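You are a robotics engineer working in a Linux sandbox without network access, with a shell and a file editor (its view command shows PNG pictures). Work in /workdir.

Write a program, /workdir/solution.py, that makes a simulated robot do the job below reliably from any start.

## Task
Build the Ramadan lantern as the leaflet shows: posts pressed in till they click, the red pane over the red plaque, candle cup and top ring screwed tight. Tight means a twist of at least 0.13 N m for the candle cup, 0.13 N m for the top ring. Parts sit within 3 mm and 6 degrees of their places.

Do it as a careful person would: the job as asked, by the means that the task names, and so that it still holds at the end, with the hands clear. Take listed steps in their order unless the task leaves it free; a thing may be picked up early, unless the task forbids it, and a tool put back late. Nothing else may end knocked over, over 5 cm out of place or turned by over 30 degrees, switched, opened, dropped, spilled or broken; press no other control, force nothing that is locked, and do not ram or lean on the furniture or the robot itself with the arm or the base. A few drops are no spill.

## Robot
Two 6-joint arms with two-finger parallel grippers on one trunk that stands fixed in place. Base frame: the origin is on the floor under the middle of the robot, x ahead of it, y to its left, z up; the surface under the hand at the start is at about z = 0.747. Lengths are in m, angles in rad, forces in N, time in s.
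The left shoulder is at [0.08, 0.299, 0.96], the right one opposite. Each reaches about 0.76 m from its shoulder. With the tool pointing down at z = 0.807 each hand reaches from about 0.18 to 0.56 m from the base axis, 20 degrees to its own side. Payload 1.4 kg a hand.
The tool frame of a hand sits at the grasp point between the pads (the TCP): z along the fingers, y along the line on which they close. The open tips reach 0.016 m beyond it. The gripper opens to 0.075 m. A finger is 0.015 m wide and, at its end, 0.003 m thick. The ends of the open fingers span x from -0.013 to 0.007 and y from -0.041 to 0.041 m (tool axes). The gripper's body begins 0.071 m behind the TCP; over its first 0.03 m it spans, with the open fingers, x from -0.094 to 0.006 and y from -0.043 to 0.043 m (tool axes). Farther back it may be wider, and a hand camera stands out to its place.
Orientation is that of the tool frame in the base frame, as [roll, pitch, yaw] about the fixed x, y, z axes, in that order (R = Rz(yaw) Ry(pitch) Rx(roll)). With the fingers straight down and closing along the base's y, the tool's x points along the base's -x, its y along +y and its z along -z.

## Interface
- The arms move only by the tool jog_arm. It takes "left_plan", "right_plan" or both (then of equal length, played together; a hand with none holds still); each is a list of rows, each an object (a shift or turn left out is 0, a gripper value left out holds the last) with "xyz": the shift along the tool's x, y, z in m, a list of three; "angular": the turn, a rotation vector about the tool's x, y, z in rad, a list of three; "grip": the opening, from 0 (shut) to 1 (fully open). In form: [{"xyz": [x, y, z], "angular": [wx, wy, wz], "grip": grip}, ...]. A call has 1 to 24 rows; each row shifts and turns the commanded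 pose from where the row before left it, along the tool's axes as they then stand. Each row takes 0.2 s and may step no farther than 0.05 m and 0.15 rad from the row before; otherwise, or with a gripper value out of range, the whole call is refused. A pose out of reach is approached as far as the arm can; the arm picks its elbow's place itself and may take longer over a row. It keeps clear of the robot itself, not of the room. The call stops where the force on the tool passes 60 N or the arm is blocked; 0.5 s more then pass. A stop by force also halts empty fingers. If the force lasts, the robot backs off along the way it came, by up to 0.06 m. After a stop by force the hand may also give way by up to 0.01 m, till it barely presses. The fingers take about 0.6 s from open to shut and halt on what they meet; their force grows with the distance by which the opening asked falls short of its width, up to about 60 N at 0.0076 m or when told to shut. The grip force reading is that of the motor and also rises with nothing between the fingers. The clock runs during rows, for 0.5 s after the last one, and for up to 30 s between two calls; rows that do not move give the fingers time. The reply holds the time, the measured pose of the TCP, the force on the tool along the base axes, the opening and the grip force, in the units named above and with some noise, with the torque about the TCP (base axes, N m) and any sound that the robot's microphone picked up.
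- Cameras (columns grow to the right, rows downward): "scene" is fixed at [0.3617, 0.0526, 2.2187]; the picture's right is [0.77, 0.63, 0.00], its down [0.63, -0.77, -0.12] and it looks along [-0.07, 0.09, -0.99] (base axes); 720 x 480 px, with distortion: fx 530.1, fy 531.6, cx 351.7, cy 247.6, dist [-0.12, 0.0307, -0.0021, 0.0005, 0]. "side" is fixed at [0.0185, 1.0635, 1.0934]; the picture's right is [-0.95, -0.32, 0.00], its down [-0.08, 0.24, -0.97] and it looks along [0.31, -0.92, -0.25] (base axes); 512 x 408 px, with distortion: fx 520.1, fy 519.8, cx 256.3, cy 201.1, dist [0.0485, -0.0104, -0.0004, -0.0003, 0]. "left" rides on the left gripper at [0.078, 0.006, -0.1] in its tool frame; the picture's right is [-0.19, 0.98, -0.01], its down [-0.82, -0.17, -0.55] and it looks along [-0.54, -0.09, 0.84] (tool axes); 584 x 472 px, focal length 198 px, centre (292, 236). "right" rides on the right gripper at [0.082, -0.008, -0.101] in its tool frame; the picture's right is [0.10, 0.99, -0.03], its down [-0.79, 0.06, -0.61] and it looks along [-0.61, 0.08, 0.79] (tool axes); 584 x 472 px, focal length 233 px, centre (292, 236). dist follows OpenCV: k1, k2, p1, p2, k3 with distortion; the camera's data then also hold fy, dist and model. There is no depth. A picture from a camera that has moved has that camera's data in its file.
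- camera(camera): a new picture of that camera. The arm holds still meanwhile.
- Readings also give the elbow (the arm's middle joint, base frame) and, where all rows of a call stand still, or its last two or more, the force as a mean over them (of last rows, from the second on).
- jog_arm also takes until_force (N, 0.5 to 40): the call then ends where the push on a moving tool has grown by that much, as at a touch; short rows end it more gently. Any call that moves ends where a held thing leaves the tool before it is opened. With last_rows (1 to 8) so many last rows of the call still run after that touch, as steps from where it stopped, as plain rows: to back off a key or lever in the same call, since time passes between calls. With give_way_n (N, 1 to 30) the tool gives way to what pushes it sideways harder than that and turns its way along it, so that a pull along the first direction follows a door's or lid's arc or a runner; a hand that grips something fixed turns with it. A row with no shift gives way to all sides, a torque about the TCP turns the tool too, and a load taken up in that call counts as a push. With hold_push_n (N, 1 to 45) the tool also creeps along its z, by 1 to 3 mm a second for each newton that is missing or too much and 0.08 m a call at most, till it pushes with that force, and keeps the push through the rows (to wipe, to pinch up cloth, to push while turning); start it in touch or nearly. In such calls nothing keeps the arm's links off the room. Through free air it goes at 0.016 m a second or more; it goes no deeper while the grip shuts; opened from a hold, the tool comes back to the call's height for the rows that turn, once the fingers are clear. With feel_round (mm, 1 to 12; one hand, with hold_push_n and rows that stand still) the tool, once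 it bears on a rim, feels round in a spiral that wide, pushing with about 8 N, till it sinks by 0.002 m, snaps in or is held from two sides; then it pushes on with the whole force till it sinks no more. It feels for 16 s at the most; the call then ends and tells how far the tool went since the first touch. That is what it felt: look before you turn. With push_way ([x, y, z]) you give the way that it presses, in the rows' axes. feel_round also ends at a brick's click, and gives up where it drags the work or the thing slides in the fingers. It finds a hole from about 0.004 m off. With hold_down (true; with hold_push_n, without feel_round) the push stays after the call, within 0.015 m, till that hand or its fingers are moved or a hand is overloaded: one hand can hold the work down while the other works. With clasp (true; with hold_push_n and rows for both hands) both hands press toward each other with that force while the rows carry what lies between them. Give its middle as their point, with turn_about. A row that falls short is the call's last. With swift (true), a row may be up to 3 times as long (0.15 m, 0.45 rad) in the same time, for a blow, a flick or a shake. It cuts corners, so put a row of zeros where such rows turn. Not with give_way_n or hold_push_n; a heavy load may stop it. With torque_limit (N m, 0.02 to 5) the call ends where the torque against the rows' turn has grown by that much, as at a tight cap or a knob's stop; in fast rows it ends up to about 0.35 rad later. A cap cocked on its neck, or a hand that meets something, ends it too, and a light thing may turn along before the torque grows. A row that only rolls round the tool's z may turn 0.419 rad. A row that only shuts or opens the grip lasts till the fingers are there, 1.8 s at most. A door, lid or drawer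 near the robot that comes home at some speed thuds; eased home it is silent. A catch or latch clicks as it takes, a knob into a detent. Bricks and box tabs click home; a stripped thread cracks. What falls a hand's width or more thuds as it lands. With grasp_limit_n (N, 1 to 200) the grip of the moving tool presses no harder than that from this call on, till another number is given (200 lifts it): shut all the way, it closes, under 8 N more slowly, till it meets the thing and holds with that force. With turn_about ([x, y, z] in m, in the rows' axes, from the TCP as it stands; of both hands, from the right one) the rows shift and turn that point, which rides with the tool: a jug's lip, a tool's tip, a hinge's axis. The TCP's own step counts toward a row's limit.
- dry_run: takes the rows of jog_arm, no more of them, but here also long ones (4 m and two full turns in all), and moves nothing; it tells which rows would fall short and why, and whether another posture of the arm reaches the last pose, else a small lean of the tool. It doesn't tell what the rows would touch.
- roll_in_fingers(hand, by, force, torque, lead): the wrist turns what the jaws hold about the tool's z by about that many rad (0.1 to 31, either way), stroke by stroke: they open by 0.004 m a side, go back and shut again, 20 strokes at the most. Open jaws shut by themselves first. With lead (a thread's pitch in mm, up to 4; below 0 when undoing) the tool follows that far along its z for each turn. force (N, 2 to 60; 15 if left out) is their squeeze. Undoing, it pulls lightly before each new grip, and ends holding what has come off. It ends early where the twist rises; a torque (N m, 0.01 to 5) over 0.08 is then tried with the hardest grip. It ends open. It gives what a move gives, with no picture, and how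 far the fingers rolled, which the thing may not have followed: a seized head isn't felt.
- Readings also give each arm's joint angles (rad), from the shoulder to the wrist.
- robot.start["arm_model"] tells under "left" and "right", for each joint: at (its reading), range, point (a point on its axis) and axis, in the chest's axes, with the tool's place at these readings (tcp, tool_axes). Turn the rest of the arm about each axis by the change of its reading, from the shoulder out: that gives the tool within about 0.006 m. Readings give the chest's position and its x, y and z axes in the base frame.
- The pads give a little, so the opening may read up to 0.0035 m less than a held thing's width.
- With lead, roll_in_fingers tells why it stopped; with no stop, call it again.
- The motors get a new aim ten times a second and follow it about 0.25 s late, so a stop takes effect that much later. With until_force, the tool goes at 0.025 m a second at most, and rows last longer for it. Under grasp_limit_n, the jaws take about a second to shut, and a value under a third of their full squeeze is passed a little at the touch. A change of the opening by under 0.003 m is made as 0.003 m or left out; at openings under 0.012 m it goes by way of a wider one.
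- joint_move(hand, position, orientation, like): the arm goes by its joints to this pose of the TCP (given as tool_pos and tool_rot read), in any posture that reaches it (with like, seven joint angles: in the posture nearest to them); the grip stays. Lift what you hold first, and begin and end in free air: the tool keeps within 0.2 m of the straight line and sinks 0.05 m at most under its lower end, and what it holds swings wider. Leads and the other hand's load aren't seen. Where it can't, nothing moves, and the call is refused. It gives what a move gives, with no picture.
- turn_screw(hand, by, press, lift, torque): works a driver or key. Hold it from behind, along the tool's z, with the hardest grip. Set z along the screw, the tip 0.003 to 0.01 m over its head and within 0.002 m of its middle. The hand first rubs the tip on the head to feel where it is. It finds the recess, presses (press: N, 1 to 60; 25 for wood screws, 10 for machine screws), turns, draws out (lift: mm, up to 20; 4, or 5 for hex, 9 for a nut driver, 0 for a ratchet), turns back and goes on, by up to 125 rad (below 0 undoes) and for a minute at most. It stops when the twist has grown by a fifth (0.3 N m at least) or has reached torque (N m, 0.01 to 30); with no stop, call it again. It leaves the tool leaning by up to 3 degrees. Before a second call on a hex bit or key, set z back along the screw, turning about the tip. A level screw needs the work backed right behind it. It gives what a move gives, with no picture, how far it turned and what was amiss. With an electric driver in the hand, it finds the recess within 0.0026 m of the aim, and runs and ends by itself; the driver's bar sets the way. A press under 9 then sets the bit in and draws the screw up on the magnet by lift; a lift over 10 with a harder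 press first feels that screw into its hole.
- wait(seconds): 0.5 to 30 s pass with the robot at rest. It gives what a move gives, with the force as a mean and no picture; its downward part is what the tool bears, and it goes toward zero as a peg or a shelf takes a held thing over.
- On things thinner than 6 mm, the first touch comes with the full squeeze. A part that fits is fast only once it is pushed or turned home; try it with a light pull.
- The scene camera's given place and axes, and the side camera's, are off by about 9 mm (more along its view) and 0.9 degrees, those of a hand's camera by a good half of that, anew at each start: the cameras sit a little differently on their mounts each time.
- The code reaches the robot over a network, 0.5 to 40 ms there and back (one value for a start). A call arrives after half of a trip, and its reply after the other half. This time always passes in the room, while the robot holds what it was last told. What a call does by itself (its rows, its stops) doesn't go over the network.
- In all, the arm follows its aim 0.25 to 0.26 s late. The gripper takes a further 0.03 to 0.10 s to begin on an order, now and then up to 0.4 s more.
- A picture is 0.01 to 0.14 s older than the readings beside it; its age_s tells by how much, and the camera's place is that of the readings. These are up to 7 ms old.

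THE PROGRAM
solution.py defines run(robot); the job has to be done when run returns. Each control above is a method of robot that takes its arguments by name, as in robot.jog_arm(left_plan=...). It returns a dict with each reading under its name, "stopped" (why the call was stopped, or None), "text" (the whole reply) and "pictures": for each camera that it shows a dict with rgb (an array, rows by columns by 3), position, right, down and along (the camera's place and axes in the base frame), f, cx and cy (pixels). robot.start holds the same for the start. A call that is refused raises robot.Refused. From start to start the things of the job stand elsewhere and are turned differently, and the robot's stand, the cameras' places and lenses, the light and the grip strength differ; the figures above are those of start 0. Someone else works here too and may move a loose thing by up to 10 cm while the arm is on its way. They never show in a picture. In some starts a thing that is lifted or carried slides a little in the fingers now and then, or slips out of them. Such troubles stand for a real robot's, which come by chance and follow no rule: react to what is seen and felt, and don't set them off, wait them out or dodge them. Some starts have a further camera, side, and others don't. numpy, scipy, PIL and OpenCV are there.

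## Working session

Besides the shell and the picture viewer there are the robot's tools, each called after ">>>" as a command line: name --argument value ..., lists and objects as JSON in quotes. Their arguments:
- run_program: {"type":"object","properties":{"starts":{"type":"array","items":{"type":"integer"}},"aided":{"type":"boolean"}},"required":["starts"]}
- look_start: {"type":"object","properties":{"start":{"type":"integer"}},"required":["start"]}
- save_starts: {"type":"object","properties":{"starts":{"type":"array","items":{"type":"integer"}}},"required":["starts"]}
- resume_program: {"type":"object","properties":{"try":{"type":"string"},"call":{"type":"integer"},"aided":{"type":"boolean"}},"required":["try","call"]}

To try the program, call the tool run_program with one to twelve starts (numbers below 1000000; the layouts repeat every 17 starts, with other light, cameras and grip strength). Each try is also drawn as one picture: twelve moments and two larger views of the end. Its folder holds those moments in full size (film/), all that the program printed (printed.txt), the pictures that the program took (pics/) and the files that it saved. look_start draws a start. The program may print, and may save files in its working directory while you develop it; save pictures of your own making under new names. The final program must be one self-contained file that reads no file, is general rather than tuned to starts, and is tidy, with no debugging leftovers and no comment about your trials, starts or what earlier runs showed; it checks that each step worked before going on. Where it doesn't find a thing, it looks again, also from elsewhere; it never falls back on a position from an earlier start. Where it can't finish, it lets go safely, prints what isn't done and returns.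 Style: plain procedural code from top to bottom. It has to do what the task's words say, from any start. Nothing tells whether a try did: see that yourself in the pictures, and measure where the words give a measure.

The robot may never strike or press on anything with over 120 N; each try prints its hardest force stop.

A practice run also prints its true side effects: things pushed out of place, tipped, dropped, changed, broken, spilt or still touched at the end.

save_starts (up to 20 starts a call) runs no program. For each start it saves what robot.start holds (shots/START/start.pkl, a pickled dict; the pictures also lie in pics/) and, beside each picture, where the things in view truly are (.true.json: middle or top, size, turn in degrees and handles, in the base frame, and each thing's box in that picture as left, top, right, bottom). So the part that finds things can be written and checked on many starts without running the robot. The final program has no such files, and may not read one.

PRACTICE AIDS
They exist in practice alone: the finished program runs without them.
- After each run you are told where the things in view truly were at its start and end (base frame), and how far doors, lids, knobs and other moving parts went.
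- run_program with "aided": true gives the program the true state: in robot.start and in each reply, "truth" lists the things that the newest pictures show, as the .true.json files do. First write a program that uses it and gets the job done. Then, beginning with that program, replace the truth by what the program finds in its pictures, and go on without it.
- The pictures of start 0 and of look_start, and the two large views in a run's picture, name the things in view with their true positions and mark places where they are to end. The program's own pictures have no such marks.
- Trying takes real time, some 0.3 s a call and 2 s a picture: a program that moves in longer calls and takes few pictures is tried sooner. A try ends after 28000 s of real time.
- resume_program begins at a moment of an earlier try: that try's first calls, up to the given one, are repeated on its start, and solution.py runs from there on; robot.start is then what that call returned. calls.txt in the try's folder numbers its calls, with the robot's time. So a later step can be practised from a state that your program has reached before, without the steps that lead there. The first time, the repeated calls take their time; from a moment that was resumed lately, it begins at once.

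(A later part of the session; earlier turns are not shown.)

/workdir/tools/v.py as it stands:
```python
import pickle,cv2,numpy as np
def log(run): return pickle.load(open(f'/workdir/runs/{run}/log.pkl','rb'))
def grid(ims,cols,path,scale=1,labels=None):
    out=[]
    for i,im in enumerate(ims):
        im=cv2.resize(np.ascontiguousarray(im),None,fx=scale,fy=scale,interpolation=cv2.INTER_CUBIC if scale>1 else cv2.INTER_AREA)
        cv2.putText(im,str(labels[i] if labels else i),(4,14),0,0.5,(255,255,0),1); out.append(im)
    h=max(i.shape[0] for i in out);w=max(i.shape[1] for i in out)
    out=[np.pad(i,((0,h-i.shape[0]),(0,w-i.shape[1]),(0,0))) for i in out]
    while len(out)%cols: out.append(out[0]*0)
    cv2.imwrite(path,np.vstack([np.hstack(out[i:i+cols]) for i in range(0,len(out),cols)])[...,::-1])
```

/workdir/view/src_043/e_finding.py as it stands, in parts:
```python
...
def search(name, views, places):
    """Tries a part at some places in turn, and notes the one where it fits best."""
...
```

```bash
cd /workdir && sed -n 420,610p src/h_steps.py
```

```text
    require(seen_in_seat(thing, seat, [look(OTHER[hand]), look(hand)]), f"the {name} doesn't seem to sit right")
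    tell(thing['kind'], name, 'plinth')  # DEV


# ---------------------------------------------------------------- screwing

def is_tight(twists):
    """Whether the last steps' twists, beyond what it takes to run a nut down, are well over the 0.13 N m asked."""
    return sum(twists[-2:]) / 2 > 0.25 or sum(twists[-20:]) / 20 > 0.18


def grip_point(thing):
    return apply(thing['T'], (GRIPS['cup'][0][0] if thing['kind'] == 'cup' else LOOP_MIDDLE + 2) * WORLD['mm'] * UP)


def reach_for(hand, thing, heading, tilt):
    """Brings the open jaws round the cup or the ring on the lantern."""
    park(OTHER[hand])
    set_jaws(hand, STROKE_OPENING)
    travel(hand, joints_for(hand, raised(grasp(grip_point(thing), heading, tilt), APPROACH), 0.01))
    register([look(hand)])
    glide(hand, raised(grasp(grip_point(thing), heading, tilt), APPROACH - 0.005))
    glide(hand, grasp(grip_point(thing), heading, tilt), 0.008)


def get_hold(hand, thing, heading, tilt):
    """Grips the cup or the ring on its stud. The jaws turn the ring's loop flat or crosswise to them."""
    views = register([look(hand)])
    before = thing['T']  # DEV
    score = fit([thing], views, (0.01, 0.01, 1, 0.01, 0.01, 5), frame=thing['T'])[0]
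    note('   on stud', score, misfit(thing, seat_of(thing['name'])) * 1000, np.degrees(rotvec((thing['T'] @ inv(before))[:3, :3])))  # DEV
    keep('stud', views)  # DEV
    tell(thing['name'], 'plinth')  # DEV
    home_in(hand, grasp(grip_point(thing), heading, tilt), 0.8 * MM)
    set_jaws(hand, 0)
    require(score > 0.2 and reading(hand, 'width') > 0.002, f"the {thing['name']} isn't in the jaws")
    thing['T'] = thing['T'] @ pose(rz(heading + QUARTER * (reading(hand, 'width') > 0.02) - bearing(thing['T'][:, 0])))


def stroke(hand, thing, angle, torques, snug=False):
    """Turns a nut by up to an angle, in short steps once it is snug. A push keeps the plinth from turning along.
    Returns how far it was turned and whether it is tight."""
    turned, excess, push = 0, [0], 22
    while turned < angle - 0.01 and not is_tight(excess):
        free = excess[-1] < 0.08 and not snug
        step, push = min(0.37 if free else 0.05, angle - turned), min(push + 2 * (not free), 38)
        twist(hand, grip_point(thing), step, 10 if free else push)
        thing['T'], turned = thing['T'] @ pose(rz(-step)), turned + step
        torques.append(reading(hand, 'wrist_torque')[2])
        excess.append(torques[-1] - min(np.median(torques + [0.05] * 20), 0.1))
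    note('stroke', hand, angle, torques[1 - len(excess):], reading(hand, 'width'), reading(hand, 'force'))  # DEV
    twist(hand, grip_point(thing), -0.1 * excess[-1])
    return turned - 0.1 * excess[-1], is_tight(excess)


def screw_tight(name):
    """Turns the cup or the ring, stroke by stroke, till it is tight, and checks that it has come down. The ring goes
    by half turns where the arm allows, since the pads hold it best flat on its loop."""
    thing, torques = THINGS[name], []
    room = obstacles(all_but(thing))
    (worth, tilt, first, last), hand = max((stroke_option(hand, grip_point(thing), room), hand) for hand in HANDS)
    note('strokes', hand, worth, tilt)  # DEV
    require(worth > 0, f'no hand can turn the {name}')
    heading, period = (first + last) / 2, np.pi if first - last > np.pi else QUARTER
    reach_for(hand, thing, heading, tilt)
    for _ in range(30):
        start = first - (first - bearing(thing['T'][:, 0])) % period * (name == 'ring')
        twist(hand, grip_point(thing), heading - start)
        get_hold(hand, thing, start, tilt)
        turned, tight = stroke(hand, thing, start - last, torques)
        heading = start - turned
        set_jaws(hand, STROKE_OPENING)
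        if tight:
            twist(hand, grip_point(thing), heading - (first + last) / 2)
            rise(hand, 0.04)
            fit([thing], register([look(hand)]), (0.01, 0.01, 1, 0.01, 0.01, 5), frame=thing['T'])
            tell(name, 'plinth', 'roof')  # DEV
            note('down by', misfit(thing, seat_of(name)) * 1000)  # DEV
            require(misfit(thing, seat_of(name))[2] < 0.0035, f'the {name} jams before it is down')
            return
    require(False, f"the {name} doesn't get tight")


def move_plinth():
    """Carries the plinth by its cup, just over the table, to where the hands reach it well. Turns it clockwise
    only, and feels whether the cup is still tight."""
    plinth, cup, spot = THINGS['plinth'], THINGS['cup'], building_spot()
    room, ways = obstacles(all_but(plinth, cup)), []
    for hand, tilt, turn in product(HANDS, (0.25, 0, 0.5, 0.75), np.linspace(-1.8, 1.8, 13)):
        heading = bearing(middle(cup) - foot(hand)) + turn
        at = inv(plinth['T']) @ grasp(grip_point(cup), heading, tilt)
        cost = sum(cost_of(hand, T @ at, (0, APPROACH), STROKE_OPENING, room)
                   for T in (plinth['T'], spot, spot @ pose(rz(-FIRST_TURN))))
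        ways.append((cost + (tilt - 0.25) ** 2 + 0.02 * turn ** 2, hand, heading, tilt))
    cost, hand, heading, tilt = min(ways)
    note('slide', cost, hand, (spot - plinth['T'])[:3, 3] * 1000, rotvec((spot @ inv(plinth['T']))[:3, :3]))  # DEV
    if cost < np.inf:
        reach_for(hand, cup, heading, tilt)
        get_hold(hand, cup, heading, tilt)
        at = inv(plinth['T']) @ ARM[hand]['goal']
        for T in (raised(plinth['T'], 0.008), raised(spot, 0.008), spot):
            glide(hand, T @ at, 0.006)
            move_to(WORLD['built'], on_table(tool(hand) @ inv(at)))
            brief(hand, 'carried', off_goal(hand) * 1000)  # DEV
        _, tight = stroke(hand, cup, FIRST_TURN, [], snug=True)
        let_go(hand, cup)
        register([look(hand)])
        tell('cup', 'plinth')  # DEV
        require(tight, 'the cup has come loose')


# ---------------------------------------------------------------- the job

def back_off():
    """Lifts the hands clear; they let go of all but a loose load."""
    for hand in sorted(HANDS, key=lambda hand: bool(ARM[hand]['load'])):
        load, fingers = ARM[hand]['load'], apply(tool(hand), [PAD * UP])
        nearest = min(THINGS.values(), key=lambda thing: distance(fingers, solids_of([thing]))[0], default=None)
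        if load and not load['fast']:
            rise(hand, max(skin(thing)[:, 2].max() for thing in WORLD['built']) + 0.03 - skin(load)[:, 2].min())
        elif nearest and distance(fingers, solids_of([nearest]))[0] < 0.025:
            let_go(hand, nearest, -tool(hand)[:3, 2] if nearest is ARM[OTHER[hand]]['load'] else UP)


def persist(step, *arguments, tries=14):
    """Does a step, and begins it anew if something goes wrong; tells whether it got done."""
    for _ in range(tries):
        try:
            back_off()
            if WORLD['built'] and THINGS['plinth'].get('gone'):
                find_lantern()
            step(*arguments)
            return True
        except (RuntimeError, ValueError, WORLD['robot'].Refused) as trouble:
            print(f'Trouble: {trouble}.')
            WORLD['troubles'] += 1
            checkpoint(f"trouble{DEV['calls']}")  # DEV
    return False


def leave(seats=()):
    """Sets down what a hand still holds, and takes the hands away."""
    if holder():
        cost, T = resting_option(ARM[holder()]['load'], holder(), seats)
        require(cost < np.inf, 'there is no place to set the load down')
        put_down(holder(), T)
    for hand in HANDS:
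        park(hand)


def mount(name):
    """Puts a part on, unless it is seen to sit already, and screws it tight if it is a nut."""
    WORLD['built'] = [thing for thing in WORLD['built'] if thing['name'] != name]
    put_on(name)
    if name in SCREWED:
        screw_tight(name)


def remoteness(name):
    return min(norm(middle(THINGS[name]) - foot(hand)) for hand in HANDS) if name in THINGS else np.inf


def build():
    """Puts the parts on in the leaflet's order; returns those that it couldn't."""
    for name in PARTS:
        if WORLD.get('done'): break  # DEV
        if name not in THINGS or THINGS[name]['gone']:
            persist(locate, name, tries=1)
    names = ['cup', 'candle', *sorted(POSTS, key=remoteness), *WORLD['panes'], 'roof', 'ring']
    for n, name in enumerate(names):
        if name in WORLD.setdefault('done', []): continue  # DEV
        done = persist(mount, name)
        if done and name == 'cup':
            done = persist(move_plinth, tries=2) or persist(mount, name)
        if not done:
            return names[n:]
        WORLD['done'].append(name)  # DEV
        checkpoint(name)  # DEV
    return []


def run(robot):
    wake(robot)
    undone = build() if persist(survey, []) else ['whole lantern']
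    persist(leave)
    print('Not done: the ' + ', '.join(undone) + '.' if undone else 'The lantern is built.')
```

```bash
cd /workdir && cat src/g_motion.py && grep -n "def route" -A62 src/f_planning.py
```

```text
# ---------------------------------------------------------------- moving and looking
# A step that doesn't work raises RuntimeError, with what was seen or felt.

GIVE = 1 / np.array([400, 400, 400, 20, 20, 15])   # how far a motor falls behind its aim, rad per N m
STILL = {'xyz': [0, 0, 0]}


def require(condition, trouble):
    if not condition:
        raise RuntimeError(trouble)


def reading(hand, name):
    return WORLD['reply'][f'{hand}_{name}']


def read_pose(hand):
    return pose(Rotation.from_euler('xyz', reading(hand, 'tool_rot')).as_matrix(), reading(hand, 'tool_pos'))


def lens_pose(picture):
    u, _, vt = np.linalg.svd(np.column_stack([picture['right'], picture['down'], picture['along']]))
    return pose(u @ vt, picture['position'])


def posture(hand):
    return inverse(hand, read_pose(hand))


def tool(hand):
    return true_pose(hand, posture(hand), ARM[hand])


def jog(hand, rows, **options):
    """Plays some rows, and keeps track of the load: where it is, whether it has clicked home or has been lost."""
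    arm = ARM[hand]
    for first in range(0, len(rows), 24):
        reply = WORLD['reply'] = WORLD['robot'].jog_arm(**{hand + '_plan': rows[first:first + 24]}, **options)
        trouble = reply['stopped'] or 'out of reach' in reply['text'] and 'out of reach'
        for side, load in [(side, ARM[side]['load']) for side in HANDS if ARM[side]['load']]:
            load['T'] = tool(side) @ load['hold'] if side == hand else load['T']
            load['fast'] |= load['kind'] == 'post' and 'snap' in str(reply.get('heard'))
            if reading(side, 'width') < load['width'] / 2:
                ARM[side]['load'], trouble = None, f"the {load['name']} has slipped out"
                load['T'] = raised(load['T'], WORLD['table'] - skin(load)[:, 2].min())
        if trouble:
            arm.update(aim=posture(hand), goal=tool(hand), lag=np.zeros(6))
            raise RuntimeError(trouble)


def drive(hand, aims, still=0):
    """Leads the motors' aims through some postures."""
    poses = [forward(hand, ARM[hand]['aim'])]
    for a, b in zip([ARM[hand]['aim'], *aims], aims):
        coarse = np.array([forward(hand, q) for q in np.linspace(a, b, 7)])
        steps = np.linalg.inv(coarse[:-1]) @ coarse[1:]
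        count = int(6 * max(norm(steps[:, :3, 3]).max() / 0.042, norm(rotvec(steps[:, :3, :3])).max() / 0.13)) + 1
        poses += [forward(hand, q) for q in np.linspace(a, b, count + 1)[1:]]
    steps = [inv(A) @ B for A, B in zip(poses, poses[1:])]
    rows = [{'xyz': D[:3, 3].tolist(), 'angular': rotvec(D[:3, :3]).tolist()} for D in steps]
    ARM[hand]['aim'] = aims[-1]
    jog(hand, rows + [STILL] * still)


def set_jaws(hand, opening, force=200):
    jog(hand, [{'grip': min(float(opening) / OPEN, 1.0)}], grasp_limit_n=force)


def pushing(hand, q, force):
    """How far the aims have to lie beyond a posture for the pads to push down with a force."""
    places, axes, R = skeleton(q)
    levers = places[5] - R @ (WRIST - PAD * UP) - places
    return (GIVE + ARM[hand]['flex']) * np.cross(levers, axes)[:, 2] * force


def aims_for(hand, poses, force=0.0):
    postures = [joints_for(hand, T, 0.0) for T in poses]
    require(all(q is not None for q in postures), f"the {hand} hand can't reach that far")
    ARM[hand]['goal'] = poses[-1]
    return [q + ARM[hand]['lag'] + pushing(hand, q, force) for q in postures]


def glide(hand, T, step=0.012, force=0.0, still=0):
    """Moves the tool in a straight line."""
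    drive(hand, aims_for(hand, line(ARM[hand]['goal'], T, step), force), still)


def twist(hand, point, angle, force=0.0):
    """Turns the tool clockwise about the upright through a point."""
    turns = np.linspace(0, -angle, int(abs(angle) / 0.125) + 2)[1:]
    drive(hand, aims_for(hand, [about(point, rz(turn)) @ ARM[hand]['goal'] for turn in turns], force))


def off_goal(hand):
    """How far the foot of the load, or the middle of the pads, is from where it should be."""
    tip = ARM[hand]['load']['hold'][:3, 3] if ARM[hand]['load'] else PAD * UP
    return apply(tool(hand), tip) - apply(ARM[hand]['goal'], tip)


def home_in(hand, T, tolerance=0.4 * MM):
    """Moves the tool in a straight line, then shifts the aims till it really is there."""
    arm = ARM[hand]
    glide(hand, T, 0.008)
    for _ in range(6):
        note('     home', off_goal(hand) * 1000, reading(hand, 'force'), level=2 if norm(reading(hand, 'force')) > 8 or _ == 5 else 3)  # DEV
        if norm(off_goal(hand) * [1, 1, 0.5]) < tolerance:
            break
        require(norm(off_goal(hand)) < 0.003 or norm(reading(hand, 'force')) < 14, f'the {hand} hand has met something')
        arm['lag'] = arm['lag'] + 0.6 * (joints_for(hand, T, 0.0) - posture(hand))
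        arm['lag'] /= max(1, np.abs(arm['lag']).max() / 0.15)
        glide(hand, T)


def solids_now(hand):
    return arm_solids(hand, posture(hand), reading(hand, 'width'))


def room_for(hand):
    return obstacles(all_but(ARM[hand]['load']), [solids_now(OTHER[hand])])


def way_to(hand, q, detours=150):
    return route(hand, posture(hand), q, reading(hand, 'width'), room_for(hand), ARM[hand]['load'], detours)


def travel(hand, q, still=1):
    """Takes an arm to a posture, round whatever is in the way."""
    arm = ARM[hand]
    require(q is not None, f"the {hand} hand can't reach that far")
    if effort(posture(hand), q) > 0.015:
        way = way_to(hand, q)
        require(way, f'no free way for the {hand} arm')
        arm.update(goal=true_pose(hand, q, arm), lag=np.zeros(6), amend=np.eye(4))
        drive(hand, [b for a, b in zip([posture(hand), *way], way) if norm(b - a) > 1e-6], still)


def park(hand):
    """Takes an arm aside; the other one first, if that is in its way."""
    for side in [hand] if way_to(hand, PARKED[hand]) else [OTHER[hand], hand]:
        travel(side, PARKED[side], 0)


def look(hand):
    arm, picture = ARM[hand], WORLD['robot'].camera(camera=hand)['pictures'][hand]
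    view = {'hand': hand, 'q': inverse(hand, lens_pose(picture) @ inv(arm['bracket'])), 'rgb': picture['rgb'],
            'f': arm['f'], 'slack': 0.2, 'width': reading(hand, 'width'),
            'other': (posture(OTHER[hand]), reading(OTHER[hand], 'width'))}
    place_views([view])
    return {**view, 'T': arm['amend'] @ view['T']}


def survey_postures(hand, first):
    """Postures of all sorts, high over the table, that look at the whole bench."""
    postures = []
    for i, heading in enumerate(np.linspace(*{'left': (1.35, -0.85), 'right': (-0.6, 1.0)}[hand], 22), first):
        far, high, tilt, lean, roll = (0.5 + i * np.array([0.618, 0.414, 0.732, 0.449, 0.16])) % 1
        R = pointing(heading, 0.65 * tilt) @ rx(0.9 * lean - 0.45) @ rz(1.6 * np.sin(2 * np.pi * roll))
        reached = (joints_for(hand, pose(R, FOOT[hand] + rz(heading) @ [reach, 0, 0.09 * high - 0.005]), 0.06)
                   for reach in np.arange(0.26 + 0.08 * far + 0.05 * tilt, 0.2, -0.02))
        postures += [q for q in reached if q is not None][:1]
    return postures


def wake(robot):
    WORLD.update(robot=robot, reply=robot.start, errors=np.zeros(2 * len(ARM_SPREAD)), table=0.75,
                 furniture=TRUNK, built=[], missed=[], troubles=0)
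    make_shapes(1.0)
    for hand in HANDS:
        picture = robot.start['pictures'][hand]
        ARM[hand] = {'bracket': inv(read_pose(hand)) @ lens_pose(picture), 'f': picture['f'], 'load': None,
                     'aim': posture(hand), 'goal': read_pose(hand), 'lag': np.zeros(6), 'amend': np.eye(4)}
        ARM[hand].update(arm_from(np.zeros(len(ARM_SPREAD)), hand))


def find_all(views, points):
    """Finds the leaflet, the plinth, the furniture and the parts."""
    THINGS.clear()
    learn_greys(views)
    require(find_leaflet(views, points), 'the leaflet is not to be seen')
    level_on(THINGS['leaflet'], views)
    WORLD['panes'] = read_leaflet(views)
    require(find_plinth(views), 'the plinth is not to be seen')
    level_on(THINGS['plinth'], views)
    WORLD['built'] = [THINGS['plinth']]
    require(turn_to_plaque(views), 'the red plaque is not to be seen')
    WORLD['blocks'] = find_blocks(views, BOARD * WORLD['mm'], np.multiply((250, 280), WORLD['mm']), 0.003, 2)
    WORLD['blocks'] += find_blocks(views, 0.085, (0.22, 0.286), 0.016, 1)
    trunk = pose(rz(bearing(foot('left') - foot('right')) - QUARTER), foot('left')) @ shift(*-FOOT['left'])
    WORLD['furniture'] = np.array([*placed(TRUNK, trunk), *map(faces_of, WORLD['blocks'])])
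    find_parts(PARTS, views, bench())
    find_parts([name for name in PARTS if name not in THINGS or THINGS[name]['gone']], views, bench())


def survey(views):
    """Looks all over the bench, adding to some views; calibrates the arms from them, and finds what is there."""
    for hand in HANDS:
        drive(hand, [PARKED[hand]])
    for hand, first in product(HANDS, [len(views)]):
        for q in survey_postures(hand, first):
            drive(hand, [q], 2)
            views.append(look(hand))
        drive(hand, [PARKED[hand]])
    keep('survey', views)  # DEV
    find_all(views, calibrate(views))
    checkpoint('survey')  # DEV
72:def route(hand, start, goal, width, room, load, detours):
73-    """Postures that lead from one to another with nothing in the way, or None. The gap round the arm has to widen
74-    with the distance from the ends, quickly if it can."""
75-    gap = cache(lambda *q: clearance(hand, np.array(q), width, room, load))
76-
77-    def clear(a, b, widening):
78-        for q in np.linspace(a, b, int(effort(a, b) / 0.02) + 2):
79-            if gap(*q) < min(0.028, *(gap(*end) - 0.002 + widening(effort(q, end)) for end in (start, goal))):
80-                return False
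81-        return b[2] > FOREARM_BEND + 0.2
82-
83-    def lifted(q, tucked, share):
84-        return q + share * (tucked - q) * [0, 1, 1, 1, 1, 0]
85-
86-    rng, shares = np.random.default_rng(WORLD['troubles']), (0, 0.25, 0.55, 1)
87-    ways = [[start, first, lifted(first, tucked, a), lifted(last, tucked, b), last, goal]
88-            for first, last, tucked, a, b in product(escapes(hand, start), escapes(hand, goal), TUCKED, shares, shares)]
89-    ways.sort(key=lambda way: effort(np.array(way[:-1]), way[1:]).sum())
90-    for _ in range(detours):
91-        tucked = TUCKED[rng.integers(len(TUCKED))]
92-        asides = [lifted(q, tucked, rng.uniform(0, 0.6)) + rng.normal(0, 0.2, 6) for q in (start, goal)]
93-        first, last = np.clip(asides, Q_LOW + 0.1, Q_HIGH - 0.1)
94-        ways.append([start, first, lifted(first, tucked, 1), lifted(last, tucked, 1), last, goal])
95-    for widening, way in product([lambda far: 0.1 * far, lambda far: 0.1 * far ** 2 - 0.002], ways):
96-        if all(clear(a, b, widening) for a, b in zip(way, way[1:])):
97-            return way[1:]
98-    return None
99-
100-
101-# ---------------------------------------------------------------- choosing grasps and viewpoints
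102-
103-# Per kind, in mm: the heights at which the pads may take it, the handiest first, each with its width there.
104-GRIPS = {'cup': [(23, 32), (6, 18)],
105-         'candle': [(35, 22), (49, 22), (25, 22), (12, 22)],
106-         'post': [(90, 16), (106, 16), (65, 16), (42, 16), (20, 16)],
107-         'pane': [(87, 3), (100, 3), (60, 3), (30, 3), (7, 3)],
108-         'roof': [(61, 42)],
109-         'ring': [(6, 22), (LOOP_MIDDLE, 2 * WIRE)]}
110-DEPTH = {'cup': STUD, 'candle': CUP_TOP - CUP_FLOOR, 'post': PEG, 'pane': PANE_TOP + 1, 'roof': SKIRT, 'ring': STUD}
111-SCREWED, LONG = ('cup', 'ring'), ('candle', 'post', 'pane')
112-PAD, APPROACH, STROKE_OPENING, FIRST_TURN = 0.009, 0.035, 0.052, 0.4
113-HAND_OVER = 3.0   # what it costs to pass a part to the other hand
114-TILTS = np.radians([15, 0, 25, 35, -15, -30, 45, 52, 60, 67, 75, -45, -60, -70, -80, 82, 90, -90, 104])
115-
116-
117-def grasp(point, heading, tilt):
118-    """The tool's pose with the middle of its pads at a point."""
119-    return pose(pointing(heading, tilt), point) @ shift(0, 0, -PAD)
120-
121-
122-def grasps(thing, batch):
123-    """Options for taking a thing. After the first batch the jaws may lie off a flat thing's middle, stand askew
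124-    to it, open less or lie lower."""
125-    kind, mm = thing['kind'], WORLD['mm']
126-    if batch:
127-        ways = np.random.default_rng(batch).uniform([0, -1.5, -10, -1.2, 0.008, -len(GRIPS[kind])],
128-                                                    [2 * np.pi, 2.4, 30, 1.2, 0.015, len(GRIPS[kind])], (4000, 6))
129-        ways[:, 3] -= np.clip(ways[:, 3], -0.4, 0.4)
130-        ways = np.maximum(ways, [0, -9, 0, -9, 0, 0])
131-    else:
132-        count = SYMMETRY[kind] if kind in ('post', 'pane') else 24
133-        ways = product(bearing(thing['T'][2]) + np.arange(count) * 2 * np.pi / count, TILTS, [0], [0],
134-                       [0.012 if kind == 'pane' else 0.016], range(1 + (kind in LONG)))
```

```bash
cd /workdir && ls runs | tail -30 | tr '\n' ' '; echo; grep -h "lantern" runs/043_start120/log.txt 2>/dev/null | head -5; ls runs/04[23]_start120 | head -30 | tr '\n' ' '; cat tools/env.py; cat tools/w16.py
```

```text
040_start107 040_start108 040_start109 040_start110 040_start111 041_start110 042_start112 042_start113 042_start114 042_start115 042_start116 042_start117 042_start118 042_start119 042_start120 042_start121 042_start122 042_start123 043_start124 043_start125 043_start126 043_start127 043_start128 043_start136 043_start137 043_start139 043_start140 043_start141 043_start144 043_start145 
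calls.txt film film.png keep_0088_survey.pkl keep_0095_closercup.pkl keep_0099_pregrasp.pkl keep_0110_measure.pkl keep_0113_measure.pkl keep_0123_measure.pkl keep_0129_seatedcup.pkl keep_0137_stud.pkl keep_0157_stud.pkl keep_0176_stud.pkl keep_0193_stud.pkl keep_0211_stud.pkl keep_0228_stud.pkl keep_0245_stud.pkl keep_0262_stud.pkl keep_0279_stud.pkl keep_0300_stud.pkl keep_0322_closercandle.pkl keep_0326_pregrasp.pkl keep_0340_measure.pkl keep_0344_measure.pkl keep_0350_measure.pkl keep_0355_seatedcandle.pkl keep_0364_closerpost3.pkl keep_0367_pregrasp.pkl keep_0384_closerpost3.pkl keep_0396_searchpost3.pkl import os
os.environ['OPENBLAS_NUM_THREADS']='1'
import sys,glob,pickle,time
sys.path.insert(0,'/workdir/tools')
from v import grid
for f in sorted(glob.glob('/workdir/src/*.py')): exec(compile(open(f).read(),f,'exec'))
cv2.setNumThreads(1)
np.set_printoptions(precision=2,suppress=True,linewidth=200)
VERB=[1]
def note(*a,level=1):
    if level<=VERB[0]: print(*[round(float(x),3) if isinstance(x,(float,np.floating)) else x for x in a])
def short(n): return n.replace('lantern ', '').replace(' glass pane', '').replace('corner ', '').replace('candle cup', 'cup').replace('top ', '')
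def load_survey(s):
    arm,views=pickle.load(open(sorted(glob.glob(f'/workdir/runs/*_start{s}/survey.pkl'))[0],'rb'))
    ARM.clear();SHAPES.clear();THINGS.clear();WORLD.clear();ARM.update(arm);WORLD['errors']=np.zeros(48)
    for h in HANDS: ARM[h].update(arm_from(np.zeros(24),h))
    WORLD.update(furniture=TRUNK,missed=[],troubles=0,table=0.75)
    for v in views: v['other']=(PARKED[OTHER[v['hand']]],0.075);v['slack']=0.2
    place_views(views);make_shapes(1.0)
    th={}
    for v in views:
        for t in v.pop('truth') or []:
            L=th.setdefault(short(t['name']),[])
            if all(norm(np.array(t['centre'])-u['centre'])>0.01 for u in L): L.append(t)
    return views,th
def load_cal(s):
    views,th=load_survey(s);arm,WORLD['errors'],P=pickle.load(open(f'/workdir/view/cal/{s}.pkl','rb'));[ARM[h].update(arm_from(x,h)) for h,x in zip(HANDS,WORLD['errors'].reshape(2,-1))];place_views(views)
    return views,th,P
def draw(v,things,zoom=4,pad=14,size=360):
    M=[]
    for t in things:
        o=outline(t['kind'],apply(inv(t['T']),v['T'][:3,3]));M.append(apply(t['T'],o[:,:3]))
    M=np.vstack(M);ok=~hidden(M,v['T'][:3,3],np.vstack([solids_of(things),in_the_way(v,all_but(*things))]))
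    uv=project(v,M);a=np.clip(uv.min(0)-pad,0,[570,460]).astype(int);b=np.clip(uv.max(0)+pad,a+8,[584,472]).astype(int)
    zoom=size/max(b-a)
    im=cv2.resize((255*(v['rgb'][a[1]:b[1],a[0]:b[0]]/255.)**0.8).astype(np.uint8),None,fx=zoom,fy=zoom,interpolation=cv2.INTER_CUBIC)
    for p in (uv[ok]-a+0.5)*zoom-0.5:
        if np.abs(p).max()<5000: cv2.circle(im,tuple(np.round(p*16).astype(int)),12,(0,255,255),-1,cv2.LINE_AA,4)
    return im[::-1,::-1]
def load_stage(s,tag='p'):
    views,th,P=load_cal(s);a,w,t=pickle.load(open(f'/workdir/view/cal/{tag}{s}.pkl','rb'))[:3];ARM.update(a);WORLD.update(w);THINGS.update(t);place_views(views);make_shapes(w['mm']/MM)
    return views,th,P
def load_state(path):
    calls,arm,world,things,extra=pickle.load(open(path if path[0]=='/' or path.startswith('runs') else '/workdir/runs/'+path,'rb'))
    ARM.clear();SHAPES.clear();THINGS.clear();WORLD.clear();ARM.update(arm);WORLD.update(world);THINGS.update(things);make_shapes(WORLD['mm']/MM);WORLD.setdefault('missed',[]);WORLD.setdefault('troubles',0)
    return extra
def load_keep(path,first=0):
    views=load_state(path);d=os.path.dirname(path if path[0]=='/' or path.startswith('runs') else '/workdir/runs/'+path)
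    F=sorted((f for f in glob.glob(d+'/pics/*.png') if '/000_' not in f),key=lambda f:int(os.path.basename(f).split('_')[0]))
    for v in views: v.setdefault('slack',1.0 if 'closer' in path else 0.2);v['rgb']=cv2.imread(F[v['pic']])[...,::-1].copy()
    return views
exec(open('/workdir/tools/env.py').read())
ims=[]
for f,k in [('043_start140/keep_0624_measure',0),('040_start106/keep_0567_nolantern',0),('040_start106/keep_0624_nolantern',0),('042_start120/keep_0468_measure',0),('043_start128/keep_0898_nolantern',None),('043_start139/keep_0817_measure',0)]:
  try: views=load_keep('runs/'+f+'.pkl')
  except Exception as e: print(f,e); continue
  for v in views if k is None else [views[k]]:
    built=WORLD['built']; P=built[0]['T'].copy(); h=v['hand']
    starts=[v['T']@pose(rotmat([a,b,0]))@inv(v['T'])@P for a in np.arange(-0.12,0.121,0.024) for b in np.arange(-0.12,0.121,0.024)]
    s=fit_from(starts,built,[v],(6,6,6,3,3,3),(8,6,4,3,2,2)); s=fit(built,[v],(6,6,6,3,3,3))[0]
    C=P@inv(built[0]['T'])@v['T']; D=inv(v['T']@inv(ARM[h]['mount']))@C@inv(ARM[h]['mount'])
    gap=distance(apply(true_pose(h,v['q'],ARM[h]),gripper(h,v['width'])['skin']),v['hands']).min()
    print(f,h,round(s,2),'lantern shift',(built[0]['T']-P)[:3,3]*1000,'tool err',D[:3,3]*1000,np.degrees(rotvec(D[:3,:3])),'q',v['q'],'gap',round(gap*1000),'dist',round(norm(v['T'][:3,3]-P[:3,3]),2))
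    ims.append(draw(v,built,pad=150,size=400)); move_to(built,P)
grid(ims,4,'view/a.png')
```

```bash
cd /workdir && grep -h " lantern " runs/042_start120/log.txt | head -4; cat > tools/w17.py <<'E'
import glob,re,numpy as np
rows=[]
for f in sorted(glob.glob('/workdir/runs/04[023]_*/log.txt')):
    L=open(f).read().split('\n')
    cur=[]
    for i,l in enumerate(L):
        m=re.search(r'#?(\d+).*   lantern (left|right) (\d+) (-?[\d.]+) (\[.*?\]) (\[.*?\])',l)
        if m: cur.append((m.group(2),float(m.group(4)),m.group(5),m.group(6),l[:14]))
        elif cur:
            rows.append((f.split('/')[-2],cur,l[14:50])); cur=[]
sc=np.array([c[1] for r in rows for c in r[1]])
print(len(rows),len(sc),np.percentile(sc,[0.2,0.5,1,2,5,10,50]))
for r in rows:
    if min(c[1] for c in r[1])<0.6: print(r[0],r[1][0][4],[(c[0][0],round(c[1],2)) for c in r[1]],r[2].strip()[:26])
E
python3 tools/w17.py
```

```text
#110    lantern right 0 0.886 [ 1.55  2.19 -0.49] [ 0.05 -0.14  0.01]
#110    lantern left 0 0.813 [-0.78 -2.12  0.82] [-0.31  0.25 -0.17]
#113    lantern right 0 0.899 [ 0.15  0.19 -0.09] [ 0.   -0.06 -0.04]
#113    lantern left 1 0.743 [ 0.15  1.   -0.31] [0.13 0.02 0.3 ]
2587 4489 [0.409928 0.53788  0.579    0.61276  0.652    0.686    0.777   ]
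040_start105 #304    lanter [('l', 0.71), ('l', 0.57)] d 0.497 [ 0.   -0.    1.37
040_start105 #350    lanter [('r', 0.78), ('l', 0.57)] 0.638 [-0.27 -0.03 -0.11] 
040_start105 #776    lanter [('r', 0.79), ('l', 0.59)] 0.946 [0.09 0.14 0.15] [ 0
040_start105 #816    lanter [('r', 0.82), ('l', 0.53)] 0.79 [-1.07 -1.79 -0.15] [
040_start105 #890    lanter [('l', 0.52), ('l', 0.69)] d 0.636 [ 0.   -0.    4.77
040_start105 #999    lanter [('l', 0.58)] d 0.617 [0.   0.   2.04] [
040_start105 #1033    lante [('l', 0.59)] ud 0.591 [0.   0.   0.91] 
040_start105 #1066    lante [('l', 0.58)] []
040_start106 #147    lanter [('r', 0.75), ('l', 0.59)] 0.674 [-0.93  3.97  1.21] 
040_start106 #567    lanter [('l', 0.75), ('r', 0.32)] 0.759 [-0.01  3.75 -0.37] 
040_start106 #624    lanter [('l', 0.76), ('r', 0.32)] 0.719 [ -0.6    2.34 -16.8
040_start106 #684    lanter [('r', 0.66), ('l', 0.58)] 0.812 [-0.88  3.32 -6.35] 
040_start111 #820    lanter [('r', 0.78), ('l', 0.5)] d 1.083 [-0.18 -0.06  0.05
042_start112 #880    lanter [('r', 0.6), ('l', 0.59)] 0.805 [ 0.13 -0.23  0.64] 
042_start112 #906    lanter [('r', 0.67), ('l', 0.56)] ng 0.756 [0.57 0.15 3.83] 
042_start114 #695    lanter [('l', 0.59), ('r', 0.81)] 0.949 [-0.1  -0.1   0.11] 
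042_start114 #845    lanter [('r', 0.73), ('l', 0.57)] 0.779 [ 0.31  1.06 -0.5 ] 
042_start114 #854    lanter [('r', 0.71), ('l', 0.54)] 0.844 [ 0.05  3.06 -1.96] 
042_start114 #857    lanter [('r', 0.69), ('l', 0.53)] 0.89 [ 0.23  1.57 -1.15] [
042_start120 #468    lanter [('r', 0.54), ('l', 0.41)] 0.977 [ 0.06  0.97 -3.32] 
042_start120 #472    lanter [('r', 0.54), ('l', 0.41)] 0.969 [-0.05 -0.52  1.59] 
042_start120 #478    lanter [('r', 0.55), ('l', 0.46)] 0.864 [-0.1   2.41 -4.37] 
042_start120 #486    lanter [('r', 0.53), ('l', 0.39)] 0.863 [ 0.24 -2.39  4.29] 
042_start120 #490    lanter [('r', 0.57), ('l', 0.44)] 0.903 [-0.07 -0.29  1.82] 
042_start120 #496    lanter [('r', 0.56), ('l', 0.46)] 0.884 [ 0.11  0.97 -2.  ] 
042_start120 #499    lanter [('r', 0.54), ('l', 0.64)] 0.886 [-0.23  0.24  1.33] 
042_start121 #845    lanter [('l', 0.78), ('r', 0.54)] 0.785 [-0.49  0.24  1.93] 
042_start122 #843    lanter [('r', 0.74), ('l', 0.59)] 0.75 [-0.29 -0.71  0.41] [
042_start123 #796    lanter [('r', 0.71), ('l', 0.55)] 0.869 [ 0.43  0.77 -0.82] 
043_start124 #884    lanter [('l', 0.71), ('r', 0.6)] ng 1.026 [ 0.46 -0.45  4.2
043_start126 #745    lanter [('l', 0.82), ('r', 0.55)] of 0.927 [-0.18 -1.82 -0.4
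043_start126 #835    lanter [('r', 0.8), ('l', 0.58)] ng 1.047 [0.16 0.02 3.48] 
043_start128 #898    lanter [('l', 0.3), ('l', 0.51), ('l', 0.89)] of 0.833 [0.96 0.   0.73] 
043_start139 #230    lanter [('l', 0.58)] d 0.618 [-0.    0.    3.87
043_start139 #269    lanter [('l', 0.57)] d 0.574 [-0.    0.    2.92
043_start139 #301    lanter [('l', 0.7), ('l', 0.57)] d 0.487 [-0.    0.    1.51
043_start139 #408    lanter [('r', 0.7), ('l', 0.6)] 0.915 [-0.2  -0.22 -0.34] 
043_start139 #774    lanter [('r', 0.71), ('l', 0.59)] d 0.981 [-0.05 -0.05 -0.08
043_start139 #801    lanter [('r', 0.74), ('l', 0.51)] 0.839 [0.04 0.18 0.15] [-0
043_start139 #807    lanter [('r', 0.82), ('l', 0.56)] 0.844 [ 0.23 -0.    0.3 ] 
043_start139 #812    lanter [('r', 0.75), ('l', 0.54)] 0.826 [ 0.04  0.67 -0.87] 
043_start139 #817    lanter [('r', 0.77), ('l', 0.48)] of 0.84 [0.28 0.53 1.39] [
043_start139 #860    lanter [('r', 0.8), ('l', 0.56)] 0.808 [ 0.57  2.82 -1.56] 
043_start139 #872    lanter [('r', 0.74), ('l', 0.59)] 0.928 [ 0.62  1.32 -0.63] 
043_start139 #914    lanter [('l', 0.54), ('l', 0.55)] d 0.538 [0.  0.  4.2] [0.0
043_start139 #984    lanter [('l', 0.58)] d 0.493 [-0.    0.    3.08
043_start139 #1000    lante [('l', 0.6)] ud 0.533 [-0.    0.    2.6
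043_start139 #1016    lante [('l', 0.59)] ud 0.567 [-0.    0.    2.0
043_start139 #1033    lante [('l', 0.59)] ud 0.513 [-0.   0.   1.4] 
043_start139 #1089    lante [('l', 0.57)] []
043_start140 #624    lanter [('r', 0.35), ('l', 0.86)] 0.464 [-5.51  0.32  1.36] 
043_start140 #629    lanter [('r', 0.36), ('l', 0.86)] 0.382 [-2.33  0.17  3.83] 
043_start140 #639    lanter [('r', 0.34), ('l', 0.84)] 0.447 [-1.28  0.22  1.89] 
043_start140 #642    lanter [('r', 0.37), ('l', 0.89)] 0.489 [ 0.88 -0.09  0.47] 
043_start140 #945    lanter [('r', 0.58), ('l', 0.59)] 0.991 [-0.14  0.35  0.49] 
043_start140 #1039    lante [('r', 0.66), ('l', 0.5)] 1 0.806 [-0.33  1.28  1.91
043_start145 #742    lanter [('r', 0.58), ('l', 0.83)] 0.926 [ 0.74 -1.27  1.45] 
043_start145 #889    lanter [('r', 0.6), ('l', 0.76)] 0.83 [ 0.69 -0.67  1.15] [
043_start145 #899    lanter [('r', 0.6), ('l', 0.71)] 0.78 [-0.09  0.16 -0.35] [
```

```bash
cd /workdir && sed -n 1,71p src/f_planning.py && grep -n "def viewpoints" -A32 src/f_planning.py && grep -n "def skeleton" -A16 src/a_geometry.py && grep -n "def joints_for" -A22 src/*.py
```

```text
# ---------------------------------------------------------------- keeping clear

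TRUNK = np.array([faces_of(block(-0.3, 0.16, -0.44, 0.44, 0.6, 0.86)), faces_of(block(-0.1, 0, -0.04, 0.04, 0.8, 1.6))]
                 + [faces_of(np.vstack([circle(0.055, -0.1), circle(0.055, 0.09)]) + FOOT[hand]) for hand in HANDS])
BALL = unit(np.vstack([np.eye(3), -np.eye(3), block(-1, 1, -1, 1, -1, 1)]))
LINK_RADIUS = 0.042
ARM_MARGIN = np.repeat([0.008, 0.025], [9, 11])[:, None, None] * [0, 0, 0, 1]
OPEN = 0.075
TUCKED = [np.array([0, -0.1, 1.45, 1.3, 0, 0]), np.array([0, -0.6, 1.7, 1.2, 0, 0]), np.array([0, 0.1, 1.0, 1.1, 0, 0])]
PARKED = {'left': TUCKED[0] + [0.9, 0, 0, 0, 0, 0], 'right': TUCKED[0] - [0.7, 0, 0, 0, 0, 0]}


def links(hand, q):
    """Points along an arm: the upper arm, the cranked forearm, the wrist and the motor that stands out from it."""
    (_, shoulder, elbow, knuckle, wrist, _), axes, _ = skeleton(q + ARM[hand]['offset'])
    crank = elbow + 0.06 * unit(np.cross(knuckle - elbow, axes[2]))
    points = [np.linspace(shoulder, elbow, 5), np.linspace(crank, knuckle, 5)[1:], wrist, wrist + 0.062 * axes[4]]
    return apply(ARM[hand]['base'], FOOT[hand] + np.vstack(points))


def arm_solids(hand, q, width):
    balls = [np.c_[BALL, -BALL @ centre - LINK_RADIUS] for centre in links(hand, q)]
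    return np.vstack([placed(gripper(hand, width)['faces'], true_pose(hand, q, ARM[hand])), balls])


def obstacles(things, arms=()):
    """What to keep clear of: the furniture, some things and, with room to spare, some arms' solids."""
    return {'faces': np.vstack([WORLD['furniture'], solids_of(things)] + [faces - ARM_MARGIN for faces in arms]),
            'skin': np.vstack([np.zeros((0, 3))] + [skin(thing) for thing in things])}


def gap_to(room, points, faces):
    """The gap between a body, given by its skin and its solids, and the obstacles or the table."""
    centre = points.mean(0)
    reach = norm(points - centre).max() + 0.04
    near_faces = room['faces'][(room['faces'] @ np.r_[centre, 1]).max(1) < reach]
    near_skin = room['skin'][norm(room['skin'] - centre) < reach]
    return min(distance(points, near_faces).min(), distance(near_skin, faces).min(initial=0.04),
               points[:, 2].min() - WORLD['table'])


def clearance(hand, q, width, room, load=None, slack=(0.0, 0.0)):
    """The smallest gap round an arm and its load. By the slack, the fingertips count as farther off and as higher."""
    T, shape = true_pose(hand, q, ARM[hand]), gripper(hand, width)
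    faces = placed(shape['faces'], T)
    gaps = [gap_to(room, apply(T, shape['fingers']) + slack[1] * UP, faces[[0, 2]]) + slack[0],
            gap_to(room, apply(T, shape['body']), np.delete(faces, [0, 2], 0)),
            distance(links(hand, q)[4:], room['faces']).min() - LINK_RADIUS,
            distance(apply(forward(hand, q), np.vstack(shape['solids'])), TRUNK).min()]
    if load:
        carried = {'kind': load['kind'], 'T': T @ load['hold']}
        gaps.append(gap_to(room, skin(carried), solids_of([carried])))
    return min(gaps)


def effort(a, b):
    """About how far a hand travels between two postures, its turn counted in."""
    return norm((b - a) * [0.45, 0.45, 0.4, 0.3, 0.25, 0.15])


def escapes(hand, q):
    """A posture itself, and those with the tool drawn up from it, or back."""
    T, found = true_pose(hand, q, ARM[hand]), [q]
    for way in (UP, -T[:3, 2]):
        reached = (joints_for(hand, shift(*far * way) @ T) for far in (0.12, 0.08, 0.04))
        found += [escape for escape in reached if escape is not None][:1]
    return found


372:def viewpoints(hand, points, others, other_arm, floor):
373-    """Postures from which a hand's camera sees some points: worth, posture and the direction of its view."""
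374-    arm, target, room, found = ARM[hand], points.mean(0), obstacles(THINGS.values(), [other_arm]), []
375-    rng, corners = np.random.default_rng(WORLD['troubles']), np.vstack(gripper(hand, OPEN)['solids'])
376-    ways = rng.uniform([-1.4, -0.2, -2.2, -0.6, -0.6], [1.4, 1.4, 2.2, 0.6, 0.1], (1200, 5))
377-    for n, (heading, tilt, roll, *aside) in enumerate(ways):
378-        R, sight, away = pointing(bearing(target - foot(hand)) + heading, tilt, roll), unit(np.r_[aside, 1]), 0.15
379-        while away < 0.45 and (n < 240 or sum(worth for worth, *_ in found) < 60):
380-            T = pose(R, target) @ shift(*-apply(arm['mount'], sight * away))
381-            q = joints_for(hand, T, 0.1)
382-            gap = 0 if q is None else min(clearance(hand, q, OPEN, room), apply(T, corners)[:, 2].min() - floor + 0.015)
383-            if gap > 0.03:
384-                view = {'hand': hand, 'T': T @ arm['mount'], 'f': arm['f'], 'width': OPEN, 'hands': other_arm}
385-                found.append((share_seen(view, points, others) ** 2 / away, q, view['T'][:3, :3] @ sight))
386-                break
387-            away += 0.06 - 1.5 * gap
388-    return found
125:def skeleton(q):
126-    """Places and axes of the six joints, seen from the arm's foot, and the tool's axes."""
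127-    R = rz(q[0])
128-    shoulder, hinge = R[:, 0] * 0.02, R[:, 1]
129-    R = R @ ry(q[1])
130-    elbow = shoulder + R[:, 2] * UPPER_ARM
131-    R = R @ ry(q[2] - QUARTER)
132-    knuckle = elbow + R @ [0.245, 0, 0.06]
133-    R = R @ ry(q[3])
134-    wrist = knuckle + R[:, 0] * 0.074
135-    tool = R @ rz(q[4]) @ rx(q[5]) @ TOOL_AXES
136-    places = np.array([shoulder, shoulder, elbow, knuckle, wrist, wrist])
137-    return places, np.array([UP, hinge, hinge, hinge, R[:, 2], tool[:, 2]]), tool
138-
139-
140-def forward(hand, q):
141-    places, _, R = skeleton(q)
src/a_geometry.py:174:def joints_for(hand, T, margin=0.03):
src/a_geometry.py-175-    """The motor angles that really bring the tool to T; None where it is out of reach."""
src/a_geometry.py-176-    arm = ARM[hand]
src/a_geometry.py-177-    q = inverse(hand, inv(arm['base']) @ T)
src/a_geometry.py-178-    if q is None:
src/a_geometry.py-179-        return None
src/a_geometry.py-180-    q = q - arm['offset']
src/a_geometry.py-181-    q = q - arm['flex'] * own_weight(q - arm['flex'] * own_weight(q))
src/a_geometry.py-182-    within = np.all(q > Q_LOW + margin) and np.all(q < Q_HIGH - margin) and q[2] > FOREARM_BEND + 0.2 + margin
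src/a_geometry.py-183-    return q if within else None
src/a_geometry.py-184-
src/a_geometry.py-185-
src/a_geometry.py-186-def pointing(heading, tilt=0.0, roll=0.0):
src/a_geometry.py-187-    """Tool axes: fingers down, leaning by tilt toward the heading, then rolled."""
src/a_geometry.py-188-    return rz(heading) @ ry(QUARTER - tilt) @ rx(roll) @ TOOL_AXES
```

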